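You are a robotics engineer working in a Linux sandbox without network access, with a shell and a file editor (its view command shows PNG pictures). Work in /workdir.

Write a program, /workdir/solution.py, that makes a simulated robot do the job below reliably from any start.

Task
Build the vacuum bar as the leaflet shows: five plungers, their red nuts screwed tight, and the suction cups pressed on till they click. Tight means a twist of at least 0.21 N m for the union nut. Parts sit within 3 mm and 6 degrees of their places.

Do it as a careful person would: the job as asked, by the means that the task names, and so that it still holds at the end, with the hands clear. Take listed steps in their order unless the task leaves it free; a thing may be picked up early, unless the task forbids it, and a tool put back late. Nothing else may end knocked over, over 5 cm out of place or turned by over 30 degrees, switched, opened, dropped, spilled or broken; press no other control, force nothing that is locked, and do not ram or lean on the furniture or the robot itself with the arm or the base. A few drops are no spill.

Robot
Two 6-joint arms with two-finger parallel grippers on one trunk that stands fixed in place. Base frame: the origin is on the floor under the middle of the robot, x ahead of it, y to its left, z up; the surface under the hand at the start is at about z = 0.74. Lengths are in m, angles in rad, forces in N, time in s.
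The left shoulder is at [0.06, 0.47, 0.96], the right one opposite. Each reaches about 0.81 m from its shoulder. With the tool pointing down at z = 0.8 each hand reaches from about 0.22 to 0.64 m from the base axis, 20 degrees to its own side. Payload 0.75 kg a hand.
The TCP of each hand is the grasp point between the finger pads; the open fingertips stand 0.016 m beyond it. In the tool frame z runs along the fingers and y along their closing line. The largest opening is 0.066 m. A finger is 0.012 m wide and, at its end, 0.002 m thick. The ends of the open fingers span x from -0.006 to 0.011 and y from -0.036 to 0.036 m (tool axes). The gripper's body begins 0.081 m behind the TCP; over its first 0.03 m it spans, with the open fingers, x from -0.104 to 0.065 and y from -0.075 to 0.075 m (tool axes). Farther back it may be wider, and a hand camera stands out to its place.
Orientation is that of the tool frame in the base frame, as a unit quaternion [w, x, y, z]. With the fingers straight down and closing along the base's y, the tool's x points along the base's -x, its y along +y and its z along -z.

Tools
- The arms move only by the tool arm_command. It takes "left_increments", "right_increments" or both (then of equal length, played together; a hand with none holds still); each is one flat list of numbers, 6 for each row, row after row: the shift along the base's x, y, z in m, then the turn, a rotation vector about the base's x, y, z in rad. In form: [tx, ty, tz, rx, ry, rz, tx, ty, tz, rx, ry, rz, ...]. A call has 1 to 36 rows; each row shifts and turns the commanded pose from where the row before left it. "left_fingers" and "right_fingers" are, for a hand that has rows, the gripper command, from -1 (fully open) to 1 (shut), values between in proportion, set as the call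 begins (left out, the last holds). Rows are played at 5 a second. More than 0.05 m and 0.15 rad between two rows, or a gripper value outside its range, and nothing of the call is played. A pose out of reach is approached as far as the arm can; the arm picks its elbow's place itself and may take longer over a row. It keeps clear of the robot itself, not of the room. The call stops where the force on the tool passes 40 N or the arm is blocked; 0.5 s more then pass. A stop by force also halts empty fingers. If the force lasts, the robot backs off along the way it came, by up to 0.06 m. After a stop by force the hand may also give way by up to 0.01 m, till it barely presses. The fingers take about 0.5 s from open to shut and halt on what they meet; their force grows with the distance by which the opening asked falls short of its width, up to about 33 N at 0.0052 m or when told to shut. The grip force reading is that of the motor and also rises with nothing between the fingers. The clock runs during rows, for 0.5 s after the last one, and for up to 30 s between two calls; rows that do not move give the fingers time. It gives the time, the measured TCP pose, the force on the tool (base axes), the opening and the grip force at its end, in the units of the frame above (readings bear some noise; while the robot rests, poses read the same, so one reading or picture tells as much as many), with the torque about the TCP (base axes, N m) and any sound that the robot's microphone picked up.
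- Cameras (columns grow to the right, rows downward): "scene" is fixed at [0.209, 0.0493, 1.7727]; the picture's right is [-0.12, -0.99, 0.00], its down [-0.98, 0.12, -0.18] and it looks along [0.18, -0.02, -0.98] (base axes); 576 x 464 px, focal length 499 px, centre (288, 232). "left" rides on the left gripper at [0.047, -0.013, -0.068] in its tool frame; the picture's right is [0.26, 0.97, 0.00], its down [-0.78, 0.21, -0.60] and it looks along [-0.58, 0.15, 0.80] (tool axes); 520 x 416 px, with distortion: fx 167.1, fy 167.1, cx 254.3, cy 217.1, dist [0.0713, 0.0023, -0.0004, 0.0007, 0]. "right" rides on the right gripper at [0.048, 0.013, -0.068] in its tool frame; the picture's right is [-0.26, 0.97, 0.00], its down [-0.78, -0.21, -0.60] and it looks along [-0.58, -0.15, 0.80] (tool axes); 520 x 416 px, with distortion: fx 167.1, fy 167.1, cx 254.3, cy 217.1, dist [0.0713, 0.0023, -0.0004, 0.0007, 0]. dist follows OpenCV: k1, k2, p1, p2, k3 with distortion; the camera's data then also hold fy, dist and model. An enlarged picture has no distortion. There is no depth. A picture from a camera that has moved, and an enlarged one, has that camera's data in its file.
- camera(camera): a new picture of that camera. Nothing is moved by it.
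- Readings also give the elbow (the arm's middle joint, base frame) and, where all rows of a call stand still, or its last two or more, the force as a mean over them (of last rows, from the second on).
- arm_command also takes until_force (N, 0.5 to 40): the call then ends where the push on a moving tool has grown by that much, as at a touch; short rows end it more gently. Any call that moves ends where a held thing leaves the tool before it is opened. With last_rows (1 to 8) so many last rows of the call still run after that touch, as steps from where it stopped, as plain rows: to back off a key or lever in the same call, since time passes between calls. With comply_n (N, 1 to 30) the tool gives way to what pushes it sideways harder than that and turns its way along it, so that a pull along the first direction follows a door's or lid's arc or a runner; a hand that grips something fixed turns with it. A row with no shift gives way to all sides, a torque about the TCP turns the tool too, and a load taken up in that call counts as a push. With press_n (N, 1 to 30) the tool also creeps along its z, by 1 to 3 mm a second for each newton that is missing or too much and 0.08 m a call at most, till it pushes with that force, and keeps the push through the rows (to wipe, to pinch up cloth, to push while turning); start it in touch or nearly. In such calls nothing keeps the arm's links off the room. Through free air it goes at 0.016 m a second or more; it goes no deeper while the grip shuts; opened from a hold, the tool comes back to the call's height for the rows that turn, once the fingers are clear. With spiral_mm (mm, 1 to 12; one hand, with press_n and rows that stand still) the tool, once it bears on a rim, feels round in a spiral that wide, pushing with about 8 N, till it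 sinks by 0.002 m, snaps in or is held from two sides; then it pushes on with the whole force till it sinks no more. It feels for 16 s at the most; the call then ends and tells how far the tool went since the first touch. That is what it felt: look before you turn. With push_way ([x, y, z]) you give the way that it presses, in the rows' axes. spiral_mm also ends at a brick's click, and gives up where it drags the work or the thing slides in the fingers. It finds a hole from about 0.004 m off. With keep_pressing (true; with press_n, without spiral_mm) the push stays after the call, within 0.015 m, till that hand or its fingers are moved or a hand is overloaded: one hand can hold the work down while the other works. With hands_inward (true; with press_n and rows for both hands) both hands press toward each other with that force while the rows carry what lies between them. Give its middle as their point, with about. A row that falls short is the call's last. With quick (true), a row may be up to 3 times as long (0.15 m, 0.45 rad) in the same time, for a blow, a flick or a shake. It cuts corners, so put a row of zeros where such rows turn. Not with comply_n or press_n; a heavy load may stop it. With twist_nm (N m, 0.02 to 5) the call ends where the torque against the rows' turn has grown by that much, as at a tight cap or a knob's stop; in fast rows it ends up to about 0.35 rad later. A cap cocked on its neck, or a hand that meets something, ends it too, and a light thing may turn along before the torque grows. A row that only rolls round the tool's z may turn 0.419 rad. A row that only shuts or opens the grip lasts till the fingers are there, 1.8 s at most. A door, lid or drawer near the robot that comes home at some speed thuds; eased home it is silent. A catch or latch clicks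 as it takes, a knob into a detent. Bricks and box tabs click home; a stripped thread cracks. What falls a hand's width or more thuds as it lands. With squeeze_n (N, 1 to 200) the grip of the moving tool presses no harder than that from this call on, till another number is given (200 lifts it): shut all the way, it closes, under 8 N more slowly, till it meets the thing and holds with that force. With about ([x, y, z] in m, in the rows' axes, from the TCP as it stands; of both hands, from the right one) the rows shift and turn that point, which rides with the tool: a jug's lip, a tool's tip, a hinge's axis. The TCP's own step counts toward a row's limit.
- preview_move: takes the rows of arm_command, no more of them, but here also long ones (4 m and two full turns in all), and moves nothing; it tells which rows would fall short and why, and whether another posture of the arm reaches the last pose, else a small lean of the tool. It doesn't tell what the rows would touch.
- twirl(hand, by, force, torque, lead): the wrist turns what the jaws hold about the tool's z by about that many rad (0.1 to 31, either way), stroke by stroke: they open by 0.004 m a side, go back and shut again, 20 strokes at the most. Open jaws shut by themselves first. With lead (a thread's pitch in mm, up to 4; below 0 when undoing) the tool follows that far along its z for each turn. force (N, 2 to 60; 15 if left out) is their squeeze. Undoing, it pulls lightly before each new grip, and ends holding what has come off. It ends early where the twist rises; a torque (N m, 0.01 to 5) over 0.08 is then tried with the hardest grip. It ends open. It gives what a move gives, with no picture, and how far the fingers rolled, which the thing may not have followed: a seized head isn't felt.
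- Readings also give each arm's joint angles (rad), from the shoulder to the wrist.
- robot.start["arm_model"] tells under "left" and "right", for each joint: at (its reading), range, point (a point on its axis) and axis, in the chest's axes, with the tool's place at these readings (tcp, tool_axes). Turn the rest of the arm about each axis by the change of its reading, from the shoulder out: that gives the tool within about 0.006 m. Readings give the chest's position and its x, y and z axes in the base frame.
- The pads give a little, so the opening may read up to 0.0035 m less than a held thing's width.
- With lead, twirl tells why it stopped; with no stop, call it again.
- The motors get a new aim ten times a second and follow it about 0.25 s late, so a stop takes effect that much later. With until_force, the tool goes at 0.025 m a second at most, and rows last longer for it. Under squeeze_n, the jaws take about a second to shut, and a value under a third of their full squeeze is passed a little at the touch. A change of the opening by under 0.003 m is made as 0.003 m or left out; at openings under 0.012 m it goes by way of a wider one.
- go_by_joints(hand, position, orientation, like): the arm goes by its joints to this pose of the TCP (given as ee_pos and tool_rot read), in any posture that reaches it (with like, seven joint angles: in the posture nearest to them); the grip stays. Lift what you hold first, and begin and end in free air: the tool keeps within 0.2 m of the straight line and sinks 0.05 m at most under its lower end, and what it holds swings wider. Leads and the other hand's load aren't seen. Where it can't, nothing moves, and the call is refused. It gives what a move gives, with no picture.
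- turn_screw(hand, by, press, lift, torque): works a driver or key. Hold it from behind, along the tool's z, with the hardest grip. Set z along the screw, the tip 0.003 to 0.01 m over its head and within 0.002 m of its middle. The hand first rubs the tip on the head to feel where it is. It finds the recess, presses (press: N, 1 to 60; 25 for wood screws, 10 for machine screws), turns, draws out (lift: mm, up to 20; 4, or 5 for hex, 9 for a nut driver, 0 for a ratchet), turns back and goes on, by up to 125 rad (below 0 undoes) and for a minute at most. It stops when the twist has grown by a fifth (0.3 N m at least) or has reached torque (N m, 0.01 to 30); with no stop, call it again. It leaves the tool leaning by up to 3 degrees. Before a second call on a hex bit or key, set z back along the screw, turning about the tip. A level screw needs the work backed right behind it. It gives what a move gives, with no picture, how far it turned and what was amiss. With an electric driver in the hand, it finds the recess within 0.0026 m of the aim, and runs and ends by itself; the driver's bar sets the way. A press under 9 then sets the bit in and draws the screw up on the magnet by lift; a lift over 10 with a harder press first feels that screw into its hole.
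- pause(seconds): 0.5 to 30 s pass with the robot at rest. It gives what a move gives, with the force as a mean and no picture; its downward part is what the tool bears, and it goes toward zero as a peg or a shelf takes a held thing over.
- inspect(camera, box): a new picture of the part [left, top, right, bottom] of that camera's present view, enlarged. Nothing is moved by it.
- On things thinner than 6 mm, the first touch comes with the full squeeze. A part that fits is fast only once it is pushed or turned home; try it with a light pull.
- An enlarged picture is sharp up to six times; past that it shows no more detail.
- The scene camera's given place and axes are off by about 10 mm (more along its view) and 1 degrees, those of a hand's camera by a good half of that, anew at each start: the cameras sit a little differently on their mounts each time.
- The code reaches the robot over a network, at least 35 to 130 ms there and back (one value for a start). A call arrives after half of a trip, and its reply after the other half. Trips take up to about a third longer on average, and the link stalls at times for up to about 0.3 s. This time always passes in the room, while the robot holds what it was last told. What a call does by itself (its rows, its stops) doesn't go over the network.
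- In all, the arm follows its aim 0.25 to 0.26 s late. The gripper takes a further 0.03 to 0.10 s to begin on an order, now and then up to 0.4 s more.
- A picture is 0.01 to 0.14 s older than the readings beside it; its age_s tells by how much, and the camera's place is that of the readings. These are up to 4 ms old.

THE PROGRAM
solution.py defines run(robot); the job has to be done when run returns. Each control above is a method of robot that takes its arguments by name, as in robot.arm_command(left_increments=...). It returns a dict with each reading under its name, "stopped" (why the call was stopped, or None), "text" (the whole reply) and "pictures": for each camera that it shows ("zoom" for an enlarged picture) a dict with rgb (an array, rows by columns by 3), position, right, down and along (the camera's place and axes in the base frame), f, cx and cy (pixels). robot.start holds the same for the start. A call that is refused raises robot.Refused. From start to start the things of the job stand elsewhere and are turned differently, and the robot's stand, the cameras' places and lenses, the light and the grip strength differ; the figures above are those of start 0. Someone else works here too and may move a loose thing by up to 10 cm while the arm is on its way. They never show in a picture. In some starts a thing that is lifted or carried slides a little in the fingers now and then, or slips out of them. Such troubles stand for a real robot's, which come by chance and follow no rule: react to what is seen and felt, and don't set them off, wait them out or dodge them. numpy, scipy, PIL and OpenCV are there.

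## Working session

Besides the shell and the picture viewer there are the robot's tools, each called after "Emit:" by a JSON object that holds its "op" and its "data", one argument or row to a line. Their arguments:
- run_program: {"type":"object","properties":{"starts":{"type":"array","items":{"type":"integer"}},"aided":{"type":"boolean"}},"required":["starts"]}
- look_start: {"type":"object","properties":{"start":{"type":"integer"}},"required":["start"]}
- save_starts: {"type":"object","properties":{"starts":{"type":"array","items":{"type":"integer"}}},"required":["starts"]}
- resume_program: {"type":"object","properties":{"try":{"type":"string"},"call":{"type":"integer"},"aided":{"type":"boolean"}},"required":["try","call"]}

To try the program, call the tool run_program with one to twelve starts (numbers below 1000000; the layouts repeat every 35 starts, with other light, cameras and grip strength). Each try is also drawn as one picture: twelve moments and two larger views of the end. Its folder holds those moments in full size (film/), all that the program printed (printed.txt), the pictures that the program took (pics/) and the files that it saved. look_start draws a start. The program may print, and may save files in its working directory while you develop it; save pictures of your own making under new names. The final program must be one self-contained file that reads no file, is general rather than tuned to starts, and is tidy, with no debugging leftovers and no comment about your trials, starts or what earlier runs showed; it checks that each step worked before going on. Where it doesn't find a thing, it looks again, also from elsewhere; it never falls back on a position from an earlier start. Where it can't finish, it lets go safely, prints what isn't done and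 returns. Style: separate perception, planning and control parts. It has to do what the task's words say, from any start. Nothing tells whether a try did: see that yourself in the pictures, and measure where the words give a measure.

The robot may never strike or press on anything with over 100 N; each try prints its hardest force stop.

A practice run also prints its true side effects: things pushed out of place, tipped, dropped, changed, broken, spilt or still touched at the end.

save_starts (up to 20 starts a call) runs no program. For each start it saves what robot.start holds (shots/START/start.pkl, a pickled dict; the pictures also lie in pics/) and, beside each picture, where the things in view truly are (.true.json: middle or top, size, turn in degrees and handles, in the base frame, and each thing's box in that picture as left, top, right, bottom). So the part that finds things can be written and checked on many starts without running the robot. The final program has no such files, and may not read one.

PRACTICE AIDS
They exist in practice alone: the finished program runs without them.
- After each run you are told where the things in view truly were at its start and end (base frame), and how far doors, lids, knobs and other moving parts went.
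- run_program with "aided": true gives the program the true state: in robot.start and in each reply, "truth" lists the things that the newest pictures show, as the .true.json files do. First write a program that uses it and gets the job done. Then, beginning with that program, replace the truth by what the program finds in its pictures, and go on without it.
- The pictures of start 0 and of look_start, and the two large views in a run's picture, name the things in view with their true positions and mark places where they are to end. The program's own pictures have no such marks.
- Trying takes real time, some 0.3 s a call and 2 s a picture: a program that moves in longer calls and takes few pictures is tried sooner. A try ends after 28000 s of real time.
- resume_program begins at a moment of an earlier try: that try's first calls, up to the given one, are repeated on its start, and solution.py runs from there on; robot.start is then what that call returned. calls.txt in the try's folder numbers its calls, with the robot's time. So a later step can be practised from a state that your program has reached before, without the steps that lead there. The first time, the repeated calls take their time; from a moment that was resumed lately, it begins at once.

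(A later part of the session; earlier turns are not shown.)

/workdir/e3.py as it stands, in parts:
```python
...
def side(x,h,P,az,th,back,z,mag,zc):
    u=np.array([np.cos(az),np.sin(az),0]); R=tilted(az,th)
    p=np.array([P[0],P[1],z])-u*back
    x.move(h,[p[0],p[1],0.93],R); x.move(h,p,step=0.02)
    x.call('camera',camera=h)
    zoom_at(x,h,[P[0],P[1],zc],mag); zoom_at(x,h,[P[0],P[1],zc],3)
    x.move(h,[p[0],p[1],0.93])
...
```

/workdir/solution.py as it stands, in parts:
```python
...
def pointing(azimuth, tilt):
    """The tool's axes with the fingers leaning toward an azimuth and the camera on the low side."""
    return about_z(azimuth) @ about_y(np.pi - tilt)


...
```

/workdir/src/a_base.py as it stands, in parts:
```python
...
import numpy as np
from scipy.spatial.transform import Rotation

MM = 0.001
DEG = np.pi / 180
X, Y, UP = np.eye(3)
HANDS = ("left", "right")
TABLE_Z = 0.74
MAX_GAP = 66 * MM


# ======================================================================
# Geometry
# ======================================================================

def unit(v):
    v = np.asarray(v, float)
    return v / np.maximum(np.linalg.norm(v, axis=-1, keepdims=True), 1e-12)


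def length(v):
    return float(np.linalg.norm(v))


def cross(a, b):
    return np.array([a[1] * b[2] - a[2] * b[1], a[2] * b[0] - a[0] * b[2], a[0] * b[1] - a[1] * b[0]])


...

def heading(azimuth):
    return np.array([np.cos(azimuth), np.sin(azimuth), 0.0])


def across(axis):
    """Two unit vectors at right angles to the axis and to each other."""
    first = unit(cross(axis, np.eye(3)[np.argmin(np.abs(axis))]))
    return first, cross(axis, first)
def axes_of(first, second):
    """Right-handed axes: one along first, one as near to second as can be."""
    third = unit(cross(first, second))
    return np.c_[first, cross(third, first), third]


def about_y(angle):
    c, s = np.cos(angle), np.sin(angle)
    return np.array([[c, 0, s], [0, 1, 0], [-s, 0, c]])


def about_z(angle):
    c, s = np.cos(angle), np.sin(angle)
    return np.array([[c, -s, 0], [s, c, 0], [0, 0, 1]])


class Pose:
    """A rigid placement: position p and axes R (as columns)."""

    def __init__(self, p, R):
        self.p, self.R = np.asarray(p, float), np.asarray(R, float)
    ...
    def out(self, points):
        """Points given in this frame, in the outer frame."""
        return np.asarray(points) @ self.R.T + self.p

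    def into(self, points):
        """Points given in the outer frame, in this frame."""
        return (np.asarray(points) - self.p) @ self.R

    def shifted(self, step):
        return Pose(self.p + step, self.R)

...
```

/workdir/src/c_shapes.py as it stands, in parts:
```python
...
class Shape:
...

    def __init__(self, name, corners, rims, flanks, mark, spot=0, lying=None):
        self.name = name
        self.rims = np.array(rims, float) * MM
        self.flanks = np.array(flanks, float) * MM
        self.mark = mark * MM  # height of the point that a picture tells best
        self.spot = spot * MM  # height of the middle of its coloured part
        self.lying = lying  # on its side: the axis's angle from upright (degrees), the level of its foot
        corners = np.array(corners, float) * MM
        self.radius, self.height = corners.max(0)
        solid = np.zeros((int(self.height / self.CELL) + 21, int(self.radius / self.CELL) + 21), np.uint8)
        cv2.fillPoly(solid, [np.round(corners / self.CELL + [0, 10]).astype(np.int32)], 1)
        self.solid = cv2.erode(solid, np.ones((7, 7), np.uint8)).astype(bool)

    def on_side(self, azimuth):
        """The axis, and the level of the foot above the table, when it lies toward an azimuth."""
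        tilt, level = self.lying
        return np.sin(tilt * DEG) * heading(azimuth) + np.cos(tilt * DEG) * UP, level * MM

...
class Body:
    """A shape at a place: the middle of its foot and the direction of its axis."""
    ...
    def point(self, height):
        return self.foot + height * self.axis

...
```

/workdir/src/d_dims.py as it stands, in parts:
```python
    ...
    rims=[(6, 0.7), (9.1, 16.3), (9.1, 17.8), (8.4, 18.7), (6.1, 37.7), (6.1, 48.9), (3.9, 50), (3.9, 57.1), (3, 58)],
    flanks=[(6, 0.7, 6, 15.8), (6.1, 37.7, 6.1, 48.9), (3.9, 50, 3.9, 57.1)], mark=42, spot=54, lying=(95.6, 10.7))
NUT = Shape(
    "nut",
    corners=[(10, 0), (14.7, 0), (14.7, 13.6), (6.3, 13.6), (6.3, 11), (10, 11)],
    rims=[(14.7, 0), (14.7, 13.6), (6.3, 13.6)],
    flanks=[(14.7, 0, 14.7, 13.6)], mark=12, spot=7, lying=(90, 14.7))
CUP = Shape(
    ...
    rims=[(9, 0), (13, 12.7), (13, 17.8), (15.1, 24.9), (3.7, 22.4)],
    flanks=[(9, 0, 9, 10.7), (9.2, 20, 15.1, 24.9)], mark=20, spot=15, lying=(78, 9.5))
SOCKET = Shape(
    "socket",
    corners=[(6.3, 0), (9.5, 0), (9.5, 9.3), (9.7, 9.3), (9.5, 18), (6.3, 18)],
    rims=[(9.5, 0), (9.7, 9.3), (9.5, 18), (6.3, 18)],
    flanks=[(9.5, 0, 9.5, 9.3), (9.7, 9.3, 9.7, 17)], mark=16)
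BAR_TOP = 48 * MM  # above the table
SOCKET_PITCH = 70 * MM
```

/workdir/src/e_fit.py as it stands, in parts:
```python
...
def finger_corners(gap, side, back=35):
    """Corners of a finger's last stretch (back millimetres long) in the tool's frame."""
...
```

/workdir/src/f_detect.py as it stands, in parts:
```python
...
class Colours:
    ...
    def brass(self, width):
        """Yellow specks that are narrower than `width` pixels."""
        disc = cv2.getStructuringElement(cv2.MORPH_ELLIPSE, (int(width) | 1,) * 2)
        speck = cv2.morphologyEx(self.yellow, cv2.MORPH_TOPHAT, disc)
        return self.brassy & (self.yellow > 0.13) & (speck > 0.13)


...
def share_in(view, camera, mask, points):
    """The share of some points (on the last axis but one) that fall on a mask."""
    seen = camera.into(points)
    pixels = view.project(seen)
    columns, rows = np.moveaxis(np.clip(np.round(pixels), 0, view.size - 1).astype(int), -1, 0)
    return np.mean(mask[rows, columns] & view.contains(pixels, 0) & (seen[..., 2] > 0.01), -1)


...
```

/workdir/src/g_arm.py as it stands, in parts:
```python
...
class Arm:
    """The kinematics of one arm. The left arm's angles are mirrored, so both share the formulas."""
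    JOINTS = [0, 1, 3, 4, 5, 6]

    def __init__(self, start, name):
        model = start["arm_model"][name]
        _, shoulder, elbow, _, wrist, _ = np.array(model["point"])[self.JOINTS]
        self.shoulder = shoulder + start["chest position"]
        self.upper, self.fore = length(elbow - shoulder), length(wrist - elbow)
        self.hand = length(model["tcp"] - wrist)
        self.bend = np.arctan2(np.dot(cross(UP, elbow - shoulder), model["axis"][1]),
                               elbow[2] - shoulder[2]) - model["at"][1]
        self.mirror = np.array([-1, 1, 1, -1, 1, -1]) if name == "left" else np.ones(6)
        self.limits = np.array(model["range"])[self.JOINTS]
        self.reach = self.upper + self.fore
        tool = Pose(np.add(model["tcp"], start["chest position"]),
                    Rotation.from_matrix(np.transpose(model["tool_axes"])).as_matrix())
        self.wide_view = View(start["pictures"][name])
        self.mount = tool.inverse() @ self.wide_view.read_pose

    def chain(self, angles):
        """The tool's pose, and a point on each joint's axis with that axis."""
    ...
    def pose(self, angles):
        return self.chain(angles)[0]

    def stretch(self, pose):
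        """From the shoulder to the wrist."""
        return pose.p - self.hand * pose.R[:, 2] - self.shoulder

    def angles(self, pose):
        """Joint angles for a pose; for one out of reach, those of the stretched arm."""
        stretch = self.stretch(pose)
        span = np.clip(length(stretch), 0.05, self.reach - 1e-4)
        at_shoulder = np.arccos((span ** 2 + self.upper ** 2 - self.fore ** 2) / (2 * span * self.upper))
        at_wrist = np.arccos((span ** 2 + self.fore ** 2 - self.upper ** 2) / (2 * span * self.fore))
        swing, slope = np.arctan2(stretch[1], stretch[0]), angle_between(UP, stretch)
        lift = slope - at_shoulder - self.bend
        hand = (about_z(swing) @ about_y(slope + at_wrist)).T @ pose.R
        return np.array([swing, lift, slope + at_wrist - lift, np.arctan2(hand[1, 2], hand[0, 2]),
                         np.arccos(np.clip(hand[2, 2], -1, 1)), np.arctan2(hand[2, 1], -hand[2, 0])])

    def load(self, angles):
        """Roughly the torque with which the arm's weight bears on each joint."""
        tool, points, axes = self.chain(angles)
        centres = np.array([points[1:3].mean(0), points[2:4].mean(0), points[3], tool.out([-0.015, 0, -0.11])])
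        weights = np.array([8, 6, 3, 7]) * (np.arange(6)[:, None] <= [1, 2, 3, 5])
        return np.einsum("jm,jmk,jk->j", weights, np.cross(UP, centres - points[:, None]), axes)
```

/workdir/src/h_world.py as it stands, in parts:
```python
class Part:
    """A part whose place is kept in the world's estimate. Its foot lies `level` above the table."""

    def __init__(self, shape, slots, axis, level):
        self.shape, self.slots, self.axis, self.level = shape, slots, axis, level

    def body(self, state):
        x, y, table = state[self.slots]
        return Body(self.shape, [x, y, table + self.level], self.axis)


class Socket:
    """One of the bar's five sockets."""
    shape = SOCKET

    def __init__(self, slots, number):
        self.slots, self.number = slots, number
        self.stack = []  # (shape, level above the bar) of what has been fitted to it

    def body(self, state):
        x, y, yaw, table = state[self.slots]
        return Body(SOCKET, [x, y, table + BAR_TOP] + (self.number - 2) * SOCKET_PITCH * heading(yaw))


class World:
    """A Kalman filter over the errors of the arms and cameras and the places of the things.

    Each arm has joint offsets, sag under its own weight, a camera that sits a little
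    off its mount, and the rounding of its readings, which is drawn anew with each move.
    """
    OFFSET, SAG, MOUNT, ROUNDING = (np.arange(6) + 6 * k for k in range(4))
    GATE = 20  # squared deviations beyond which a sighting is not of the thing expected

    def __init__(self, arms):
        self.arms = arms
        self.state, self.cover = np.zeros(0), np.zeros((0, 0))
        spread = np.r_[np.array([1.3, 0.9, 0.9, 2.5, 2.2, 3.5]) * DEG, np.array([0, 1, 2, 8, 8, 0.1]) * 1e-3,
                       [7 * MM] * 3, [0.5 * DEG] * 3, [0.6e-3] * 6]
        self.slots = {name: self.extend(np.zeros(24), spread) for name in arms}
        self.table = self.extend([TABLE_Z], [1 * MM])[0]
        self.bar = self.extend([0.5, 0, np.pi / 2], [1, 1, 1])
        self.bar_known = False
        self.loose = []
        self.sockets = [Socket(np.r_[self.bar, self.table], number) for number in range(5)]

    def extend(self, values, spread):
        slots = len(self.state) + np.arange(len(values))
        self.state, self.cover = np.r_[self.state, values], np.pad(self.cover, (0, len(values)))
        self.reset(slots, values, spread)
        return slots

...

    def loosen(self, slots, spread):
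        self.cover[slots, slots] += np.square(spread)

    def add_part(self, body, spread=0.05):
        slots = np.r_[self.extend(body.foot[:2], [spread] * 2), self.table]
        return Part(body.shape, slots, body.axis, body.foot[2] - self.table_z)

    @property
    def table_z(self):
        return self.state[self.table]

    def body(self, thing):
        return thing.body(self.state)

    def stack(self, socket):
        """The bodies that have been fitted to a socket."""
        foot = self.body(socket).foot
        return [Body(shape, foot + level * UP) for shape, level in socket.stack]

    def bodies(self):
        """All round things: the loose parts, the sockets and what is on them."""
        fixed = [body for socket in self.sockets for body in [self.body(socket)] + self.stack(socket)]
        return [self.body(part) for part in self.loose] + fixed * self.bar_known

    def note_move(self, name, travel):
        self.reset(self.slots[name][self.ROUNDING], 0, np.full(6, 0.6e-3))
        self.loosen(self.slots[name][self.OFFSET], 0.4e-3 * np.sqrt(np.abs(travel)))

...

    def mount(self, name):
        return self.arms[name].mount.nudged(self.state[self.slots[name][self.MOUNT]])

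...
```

View /workdir/tmp/a.png

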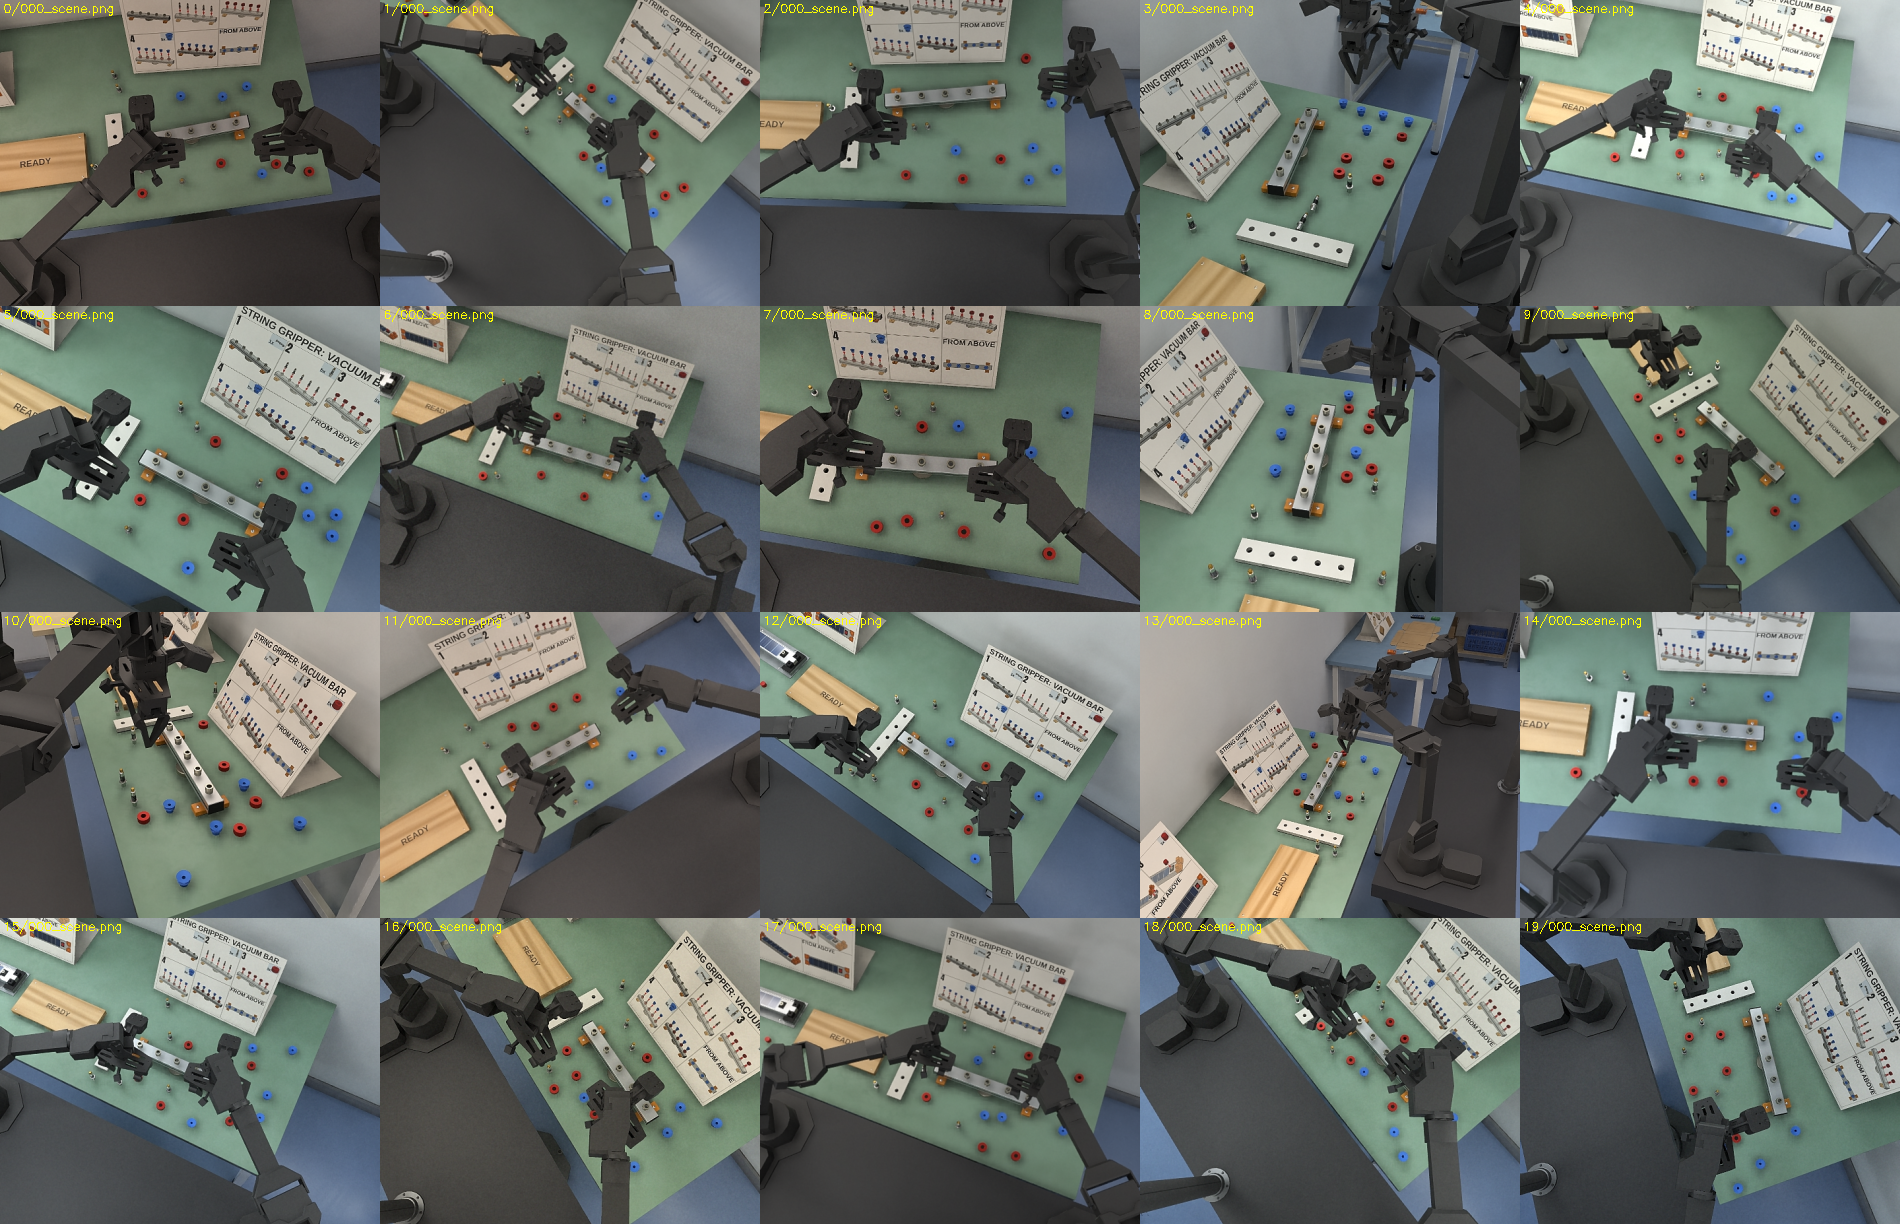

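```bash
cd /workdir && cp -r src tmp/src_v1
python3 - <<'EOF'
import re
p='/workdir/src/a_base.py'; s=open(p).read()
s=s.replace('''from scipy.spatial.transform import Rotation
''','''from scipy.optimize import linear_sum_assignment
from scipy.spatial.transform import Rotation
''')
s=s.replace('''MAX_GAP = 66 * MM

''','''MAX_GAP = 66 * MM


class Mishap(Exception):
    """A step didn't go as planned; the job can look again and go on."""


class Unfinished(Exception):
    """The job can't be finished."""

''')
s=s.replace('''def about_y(angle):
    c, s = np.cos(angle), np.sin(angle)
    return np.array([[c, 0, s], [0, 1, 0], [-s, 0, c]])


def about_z(angle):
    c, s = np.cos(angle), np.sin(angle)
    return np.array([[c, -s, 0], [s, c, 0], [0, 0, 1]])
''','''def about_y(angle):
    c, s, zero = np.cos(angle), np.sin(angle), 0 * angle
    return np.moveaxis(np.array([[c, zero, s], [zero, zero + 1, zero], [-s, zero, c]]), (0, 1), (-2, -1))


def about_z(angle):
    c, s, zero = np.cos(angle), np.sin(angle), 0 * angle
    return np.moveaxis(np.array([[c, -s, zero], [s, c, zero], [zero, zero, zero + 1]]), (0, 1), (-2, -1))


def disc(radius):
    """A round structuring element; the radius is in cells."""
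    return cv2.getStructuringElement(cv2.MORPH_ELLIPSE, (2 * int(round(radius)) + 1,) * 2)
''')
s=s.replace('''def heading(azimuth):
    return np.array([np.cos(azimuth), np.sin(azimuth), 0.0])
''','''def heading(azimuth):
    return np.array([np.cos(azimuth), np.sin(azimuth), 0.0])


def azimuth_of(v):
    return float(np.arctan2(v[1], v[0]))
''')
open(p,'w').write(s)

p='/workdir/src/f_detect.py'; s=open(p).read()
s=s.replace('''        disc = cv2.getStructuringElement(cv2.MORPH_ELLIPSE, (int(width) | 1,) * 2)
        speck = cv2.morphologyEx(self.yellow, cv2.MORPH_TOPHAT, disc)
''','''        speck = cv2.morphologyEx(self.yellow, cv2.MORPH_TOPHAT, disc(int(width) // 2))
''')
open(p,'w').write(s)

p='/workdir/src/g_arm.py'; s=open(p).read()
a=s.index('    def stretch'); b=s.index('    def load')
s=s[:a]+'''    def stretch(self, pose):
        """From the shoulder to the wrist."""
        return pose.p - self.hand * pose.R[..., 2] - self.shoulder

    def angles(self, pose):
        """Joint angles for a pose or an array of poses; for one out of reach, those of the stretched arm."""
        x, y, z = np.moveaxis(self.stretch(pose), -1, 0)
        span = np.clip(np.sqrt(x * x + y * y + z * z), 0.05, self.upper + self.fore - 1e-4)
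        at_shoulder = np.arccos((span ** 2 + self.upper ** 2 - self.fore ** 2) / (2 * span * self.upper))
        at_wrist = np.arccos((span ** 2 + self.fore ** 2 - self.upper ** 2) / (2 * span * self.fore))
        swing, slope = np.arctan2(y, x), np.arctan2(np.hypot(x, y), z)
        lift = slope - at_shoulder - self.bend
        hand = np.swapaxes(about_z(swing) @ about_y(slope + at_wrist), -1, -2) @ pose.R
        return np.stack([swing, lift, slope + at_wrist - lift, np.arctan2(hand[..., 1, 2], hand[..., 0, 2]),
                         np.arccos(np.clip(hand[..., 2, 2], -1, 1)), np.arctan2(hand[..., 2, 1], -hand[..., 2, 0])], -1)

    def within_reach(self, pose):
        """The pose, drawn level toward the shoulder if it lies too far out."""
        stretch = self.stretch(pose)
        excess = length(stretch[:2]) - np.sqrt((self.reach + 6 * MM) ** 2 - stretch[2] ** 2)
        return pose.shifted(-unit(stretch * [1, 1, 0]) * max(excess, 0))

    def strain(self, angles, force):
        """How far the aim of each joint has to lie beyond its angle for the tool to push with a force."""
        tool, points, axes = self.chain(angles)
        return np.cross(axes, tool.p - points) @ force / self.STIFFNESS

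'''+s[b:]
s=s.replace('''    JOINTS = [0, 1, 3, 4, 5, 6]
''','''    JOINTS = [0, 1, 3, 4, 5, 6]
    STIFFNESS = np.array([60, 300, 230, 105, 40, 10])  # N m / rad
''')
s=s.replace("self.reach = self.upper + self.fore\n","self.reach = self.upper + self.fore - 14 * MM  # of the wrist, with the elbow still bent\n")
open(p,'w').write(s)

p='/workdir/src/c_shapes.py'; s=open(p).read()
s=s.replace('''def __init__(self, name, corners, rims, flanks, mark, spot=0, lying=None):''','''def __init__(self, name, corners, rims, flanks, mark, spot=0, lying=None, waist=(0, 0), home=0):''')
s=s.replace('''        corners = np.array(corners, float) * MM
        self.radius''','''        self.grip_height, self.grip_width = np.multiply(waist, MM)  # where the fingers take it
        self.home = home * MM  # level of its foot above the bar, once it is fitted
        corners = np.array(corners, float) * MM
        self.radius''')
s=s.replace('''    @property
    def frame(self):''','''    @property
    def upright(self):
        return self.axis[2] > 0.9

    @property
    def lying(self):
        return abs(self.axis[2]) < 0.7

    @property
    def frame(self):''')
open(p,'w').write(s)

p='/workdir/src/d_dims.py'; s=open(p).read()
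s=s.replace("(3.9, 50, 3.9, 57.1)], mark=42, spot=54, lying=(95.6, 10.7))","(3.9, 50, 3.9, 57.1)],\n    mark=42, spot=54, lying=(95.6, 10.7), waist=(43, 12), home=1.75)")
s=s.replace("(14.7, 0, 14.7, 13.6)], mark=12, spot=7, lying=(90, 14.7))","(14.7, 0, 14.7, 13.6)], mark=12, spot=7, lying=(90, 14.7), waist=(7, 29.4), home=12.5)")
s=s.replace("(9.2, 20, 15.1, 24.9)], mark=20, spot=15, lying=(78, 9.5))","(9.2, 20, 15.1, 24.9)], mark=20, spot=15, lying=(78, 9.5), waist=(14, 30), home=51.5)")
s=s.replace("corners=[(10, 0), (14.7, 0), (14.7, 13.6), (6.3, 13.6), (6.3, 11), (10, 11)]","corners=[(10, 0), (14.7, 0), (14.7, 13.6), (6.3, 13.6), (6.3, 9.6), (10, 9.6)]")
open(p,'w').write(s)

p='/workdir/src/h_world.py'; s=open(p).read()
a=s.index('class Part:'); b=s.index('class World:')
s=s[:a]+'''class Part:
    """A loose part. Its slots in the world's state hold x, y, its foot's level, and the table's height."""

    def __init__(self, shape, slots, axis):
        self.shape, self.slots, self.axis = shape, slots, axis

    def body(self, state):
        x, y, level, table = state[self.slots]
        return Body(self.shape, [x, y, table + level], self.axis)


class Fitting:
    """A socket or a part on it. Its slots hold the bar's x, y and yaw, and the table's height."""

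    def __init__(self, shape, slots, number, level):
        self.shape, self.slots, self.number, self.level = shape, slots, number, level

    def body(self, state):
        x, y, yaw, table = state[self.slots]
        return Body(self.shape, [x, y, table + BAR_TOP + self.level] + (self.number - 2) * SOCKET_PITCH * heading(yaw))

    def bearing(self, shape, level):
        """A part on the same socket."""
        return Fitting(shape, self.slots, self.number, level)


'''+s[b:]
s=s.replace('''        self.sockets = [Socket(np.r_[self.bar, self.table], number) for number in range(5)]
''','''        self.stacks = [[Fitting(SOCKET, np.r_[self.bar, self.table], number, 0.0)] for number in range(5)]
        self.floor_views = []  # (arm's name, joint angles, mask of the bare table) of each wide picture
''')
a=s.index('    def add_part'); b=s.index('    @property\n    def table_z')
s=s[:a]+'''    def add_part(self, body, spread):
        slots = self.extend(body.foot - self.table_z * UP, [spread, spread, 0])
        self.loose.append(Part(body.shape, np.r_[slots, self.table], body.axis))
        return self.loose[-1]

    def parts(self, shape):
        return [part for part in self.loose if part.shape is shape]

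    def missing(self, shape):
        """How many parts of a kind are neither fitted nor known to lie anywhere."""
        fitted = sum(fitting.shape is shape for stack in self.stacks for fitting in stack)
        return max(len(self.stacks) - fitted - len(self.parts(shape)), 0)

    def unsettle(self, thing, spread):
        """Allows for a thing having been moved."""
        self.loosen(thing.slots[:3], [spread, spread, spread / 0.2 * isinstance(thing, Fitting)])

'''+s[b:]
a=s.index('    def stack(self'); b=s.index('    def note_move')
s=s[:a]+'''    def things(self):
        """All round things: the loose parts, the sockets and what is on them."""
        return self.loose + [fitting for stack in self.stacks for fitting in stack if self.bar_known]

    def bodies(self, without=()):
        return [self.body(thing) for thing in self.things() if thing not in without]

    def bar_frame(self):
        x, y, yaw = self.state[self.bar]
        return Pose([x, y, self.table_z], about_z(yaw))

'''+s[b:]
s=s.replace('''    def mount(self, name):''','''    def offsets(self, name):
        return self.state[self.slots[name][self.OFFSET]]

    def mount(self, name):''')
open(p,'w').write(s)
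EOF
cat > src/k_plan.py <<'EOF'


# ======================================================================
# Planning: grasps and obstacles
# ======================================================================

TRAVEL_Z = 0.945  # of the TCP, so that a held part passes over everything on the table
FINGER_ROOM = 16 * MM  # by which the fingers open wider than a part
PINCH = np.array([2.5, 0, 11.5]) * MM  # where the fingers take a part, in the tool's frame


def pointing(azimuth, tilt):
    """The tool's axes with the fingers leaning toward an azimuth and the camera on the low side."""
    return about_z(azimuth) @ about_y(np.pi - tilt)


def grasp_of(shape, lean, pinch=PINCH):
    """A body in the tool's frame whose axis leans by some angle from the fingers'."""
    axis = -np.array([np.sin(lean), 0, np.cos(lean)])
    return Body(shape, pinch - shape.grip_height * axis, axis)


def hold_pose(held, target, closing):
    """The tool's pose that has a held body at the target, the fingers closing toward an azimuth."""
    R = axes_of(target.axis, heading(closing)) @ axes_of(held.axis, Y).T
    return Pose(target.foot - R @ held.foot, R)


def above_table(pose, table_z):
    """The pose, raised if the fingertips would touch the table."""
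    tips = pose.out(np.vstack([finger_corners(0, side, back=0) for side in (-1, 1)]))
    return pose.shifted(max(table_z + 0.8 * MM - tips[:, 2].min(), 0) * UP)


def block(xs, ys, zs, spacing):
    """Points that fill a box, given in millimetres."""
    lines = [np.linspace(low, high, int(np.ceil((high - low) / spacing)) + 1) for low, high in (xs, ys, zs)]
    return np.array(list(itertools.product(*lines))) * MM


HAND_BODY = np.vstack([block((-25, 25), (-78, 78), (-105, -81), 13),  # the fingers' rail
                       block((25, 63), (-23, 23), (-90, -70), 10),  # the camera
                       block((-104, -55), (-25, 25), (-140, -92), 13),  # the motor
                       block((-30, 30), (-30, 30), (-225, -105), 25)])


def finger_points(gap):
    points = np.vstack([block((max(-2 - 0.345 * back, -28), min(8 + 0.204 * back, 28)),
                              (0.09 * back, min(1.6 + 0.432 * back, 30)), (16 - back, 16 - back), 10)
                        for back in (0, 6, 12, 19, 27, 35, 44, 53, 62, 72, 84)]) + gap / 2 * Y
    return np.vstack([points, points * [1, -1, 1]])


class Obstacles:
    """How high things stand on the table, cell by cell."""
    CELL, CORNER, SIZE = 2 * MM, np.array([0.0, -0.66]), (450, 720)
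    MARGINS = np.array([4, 6, 8, 12, 16]) * MM
    FLAT_THINGS = 20 * MM  # the height taken for whatever else covers the table

    def __init__(self, world, ground, without=()):
        self.table_z = world.table_z
        self.heights = ground.copy()
        rims = [(body.point(height), radius, np.hypot(*body.axis[:2]))
                for body in world.bodies(without) for radius, height in body.shape.rims]
        for middle, radius, tilt in rims:
            self.raise_to(middle + radius * np.array([heading(turn) for turn in np.arange(12) * np.pi / 6]),
                          middle[2] + radius * tilt - self.table_z)
        self.ceilings = [cv2.dilate(self.heights, disc(margin / self.CELL)) + margin for margin in self.MARGINS]

    @classmethod
    def cells(cls, points):
        """The rows and columns of some points."""
        cells = np.clip(np.round((points[..., :2] - cls.CORNER) / cls.CELL), 0, np.subtract(cls.SIZE, 1)).astype(int)
        return cells[..., 0], cells[..., 1]

    @classmethod
    def grid(cls, z, stride=1):
        places = np.moveaxis(np.mgrid[:cls.SIZE[0]:stride, :cls.SIZE[1]:stride], 0, -1) * cls.CELL + cls.CORNER
        return np.dstack([places, np.full(places.shape[:2], z)])

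    @classmethod
    def ground(cls, world):
        """The heights of the bar and of all that isn't a part; -1 where the table is bare."""
        coarse = cls.grid(world.table_z, 2)
        bare = np.zeros(coarse.shape[:2], bool)
        for name, angles, mask in world.floor_views:
            camera = world.camera(name, angles)
            near = ~bare & (np.linalg.norm(coarse - camera.p, axis=-1) < 0.45)
            bare[near] = share_in(world.arms[name].wide_view, camera, mask, coarse[near][:, None]) > 0
        covered = np.uint8(~bare).repeat(2, 0).repeat(2, 1)
        covered &= cv2.dilate(cv2.erode(covered, disc(14 * MM / cls.CELL)), disc(20 * MM / cls.CELL))
        along, beyond, _ = np.moveaxis(world.bar_frame().into(cls.grid(0)) * [1, -1, 1], -1, 0)
        inward = cv2.distanceTransform(covered, cv2.DIST_L2, 3) * cls.CELL
        leaflet = (beyond > 0.15) * (np.abs(along) < 0.35) * np.clip(2.5 * (inward - 20 * MM), 0, 0.25)
        heights = np.where(covered, cls.FLAT_THINGS + leaflet, -1)
        heights[(np.abs(np.abs(along) - 151 * MM) < 16 * MM) & (np.abs(beyond) < 46 * MM)] = cls.FLAT_THINGS
        heights[(np.abs(along) < 185 * MM) & (np.abs(beyond) < 21 * MM)] = BAR_TOP
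        return heights.astype(np.float32)

    def raise_to(self, outline, height):
        rows, columns = self.cells(outline)
        patch = self.heights[rows.min():rows.max() + 1, columns.min():columns.max() + 1]
        corners = np.int32(np.c_[columns - columns.min(), rows - rows.min()])
        inside = cv2.fillConvexPoly(np.zeros(patch.shape, np.uint8), corners, 1) > 0
        patch[inside] = np.maximum(patch[inside], height)

    def clearance(self, poses, gap):
        """The margin by which the hand, in each of an array of poses, clears everything."""
        points = np.vstack([HAND_BODY, finger_points(gap)]) @ np.swapaxes(poses.R, -1, -2) + poses.p[:, None]
        cells, levels = self.cells(points), points[..., 2] - self.table_z
        passed = np.sum([np.all(levels > ceiling[cells], 1) for ceiling in self.ceilings], 0)
        over_table = np.maximum(levels[:, :len(HAND_BODY)].min(1) - 5 * MM, 0)
        return np.minimum(np.r_[0, self.MARGINS][passed], over_table)

    def room(self):
        """Each cell's distance from the nearest thing or edge of the table."""
        return cv2.distanceTransform(np.uint8(self.heights < 0), cv2.DIST_L2, 3) * self.CELL


# ======================================================================
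# Planning: which hand takes which part where
# ======================================================================

class Planner:
    """Weighs the ways of holding things, in the world as it is known at one moment."""
    LEANS = np.arange(-180, 180, 5) * DEG
    CLOSINGS = np.arange(-180, 180, 5) * DEG
    MAX_TILT = 52 * DEG
    REGRASP = 6.0  # the cost of setting a part down on the way
    HOPELESS = 1e3

    def __init__(self, world, unrest=0.0):
        self.world = world
        self.ground = Obstacles.ground(world)
        self.unrest = unrest  # a little chance in the costs, so that a way that failed isn't chosen for ever
        self.chance = np.random.default_rng(int(1000 * unrest))

    def obstacles(self, without=()):
        return Obstacles(self.world, self.ground, without)

    def closings(self, body):
        return azimuth_of(body.axis) + np.array([-0.5, 0.5]) * np.pi if body.lying else self.CLOSINGS

    def costs(self, name, body, obstacles, rise, leans=LEANS, pinch=PINCH):
        """The cost of holding a body, by lean and closing direction. The hand has to be able to rise from there."""
        arm, shape = self.world.arms[name], body.shape
        outer = np.array([axes_of(body.axis, heading(closing)) for closing in self.closings(body)])
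        inner = np.array([axes_of(grasp_of(shape, lean).axis, Y).T for lean in leans])
        R = outer @ inner[:, None]
        poses = Pose(body.point(shape.grip_height) - R @ pinch, R)
        angles = arm.angles(poses)
        readings = angles - self.world.offsets(name)
        span = np.maximum(*(np.linalg.norm(arm.stretch(poses.shifted(step * UP)), axis=-1) for step in (0, rise)))
        tilt = np.arccos(np.clip(-R[..., 2, 2], -1, 1))
        usable = ((tilt < self.MAX_TILT) & (span < arm.reach) & (span > 0.2)
                  & (readings[..., 4] > 0.35) & (np.abs(readings[..., 3]) < 1.9)
                  & np.all((readings > arm.limits[:, 0] + 0.12) & (readings < arm.limits[:, 1] - 0.12), -1))
        clearance = np.zeros(usable.shape)
        clearance[usable] = obstacles.clearance(Pose(poses.p[usable], R[usable]), shape.grip_width + FINGER_ROOM)
        cost = ((tilt / (28 * DEG)) ** 2 * np.where(R[..., 2, 0] > 0, 2, 1)
                + 0.5 * readings[..., 3] ** 2 + 0.1 * readings[..., 5] ** 4 / 4
                + 5 * np.maximum(0.7 - readings[..., 4], 0) ** 2
                + np.maximum(1 + (span - arm.reach) / 0.025, 0) ** 2
                + 8 * (1 - clearance / Obstacles.MARGINS[-1]) ** 2
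                + self.unrest * self.chance.random(usable.shape[0])[:, None])
        return np.where(clearance >= Obstacles.MARGINS[0], cost, np.inf)

    def task(self, target):
        """For a loose part, a part to be fitted or a resting body: the body, its obstacles and the rise."""
        if isinstance(target, Body):
            return target, self.obstacles(), 0.04
        if isinstance(target, Part):
            return self.world.body(target), self.obstacles([target]), 0.04
        stack = self.world.stacks[target.number]
        top = max(fitting.level + fitting.shape.height for fitting in stack)
        return self.world.body(target), self.obstacles(stack), top - target.level + 0.015

    def table(self, body, obstacles, rise):
        """The least cost of holding a body, by hand and lean."""
        return np.array([self.costs(name, body, obstacles, rise).min(1) for name in HANDS])

    def closing(self, name, target, lean):
        """The best closing direction for a hand that holds the target at a lean."""
        body, obstacles, rise = self.task(target)
        costs = self.costs(name, body, obstacles, rise, [lean])[0]
        if np.isinf(costs.min()):
            raise Mishap(f"the {name} hand has no room for the {body.shape.name}")
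        return self.closings(body)[costs.argmin()]

    def rests(self, shape, obstacles, lying):
        """Some bodies at free places where a part could be set down."""
        room, places = obstacles.room(), Obstacles.grid(self.world.table_z)
        far = np.array([np.linalg.norm((places - arm.shoulder)[..., :2], axis=-1) for arm in self.world.arms.values()])
        spots = []
        for distances in (far.max(0), far[0], far[1]):
            merit = np.where(room > 32 * MM, 2 * np.minimum(room, 0.06) - np.abs(distances - 0.42), -np.inf)
            for _ in range(4):
                if np.isfinite(merit.max()):
                    spots.append(places[np.unravel_index(merit.argmax(), merit.shape)])
                    merit[np.linalg.norm(places - spots[-1], axis=-1) < 0.06] = -np.inf
        poses = [(UP, 0)] + [shape.on_side(azimuth) for azimuth in np.arange(0, 360, 30) * DEG if lying]
        return [Body(shape, spot + level * UP - shape.height / 2 * axis * [1, 1, 0], axis)
                for spot in spots for axis, level in poses]

    def next_move(self, shape, stacks):
        """What to carry next: (hand's name, lean, part, the fitting it becomes or the body it rests as)."""
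        parts, obstacles = self.world.parts(shape), self.obstacles()
        fittings = [stack[0].bearing(shape, shape.home) for stack in stacks]
        rests = self.rests(shape, obstacles, not all(self.world.body(part).upright for part in parts))
        targets = fittings + rests
        sources = np.array([self.table(*self.task(part)) for part in parts])
        tables = np.array([self.table(*self.task(fitting)) for fitting in fittings]
                          + [self.table(body, obstacles, 0.04) for body in rests])
        steps = np.array([(table + tables).min((1, 2)) for table in tables[len(fittings):]]).reshape(-1, len(targets))
        onward = np.full((len(targets), len(fittings)), np.inf)  # from each target on to each socket
        np.fill_diagonal(onward, 0)
        for _ in range(3):
            onward[len(fittings):] = self.REGRASP + (steps[..., None] + onward).min(1)
        ways = (sources[:, None] + tables).min((2, 3))[..., None] + onward  # by part, first target and socket
        totals = np.minimum(ways.min(1), self.HOPELESS)
        pairs = [pair for pair in zip(*linear_sum_assignment(totals)) if totals[pair] < self.HOPELESS]
        if not pairs:
            raise Mishap(f"no {shape.name} can be brought to a free socket")
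        part, socket = max(pairs, key=lambda pair: tables[pair[1]].min() - 0.3 * sources[pair[0]].min())
        target = ways[part, :, socket].argmin()
        hand, lean = np.unravel_index((sources[part] + tables[target]).argmin(), tables[target].shape)
        return HANDS[hand], self.LEANS[lean], parts[part], targets[target]

    def strokes(self, nut):
        """How to screw a nut down: (hand's name, grasp, the closing directions of one stroke)."""
        stack = self.world.stacks[nut.number]
        body, obstacles = self.world.body(nut.bearing(NUT, NUT.home)), self.obstacles(stack)
        best = 0, None
        for name, lean in itertools.product(HANDS, np.arange(0, 51, 5) * DEG):
            pinch = PINCH if lean else PINCH * [0.3, 1, 1]
            usable = np.isfinite(self.costs(name, body, obstacles, 0.02, [lean], pinch)[0])
            for last in np.flatnonzero(usable & ~np.roll(usable, 1)):
                count = np.roll(usable, -last).argmin()
                merit = (count - 1) * (1 - lean / (100 * DEG))
                if merit > best[0]:
                    closings = self.CLOSINGS[last] + np.arange(count)[::-1] * (self.CLOSINGS[1] - self.CLOSINGS[0])
                    best = merit, (name, grasp_of(NUT, lean, pinch), closings)
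        if best[1] is None:
            raise Mishap("no hand can turn the nut")
        return best[1]
EOF
```

```text
(no output)
```

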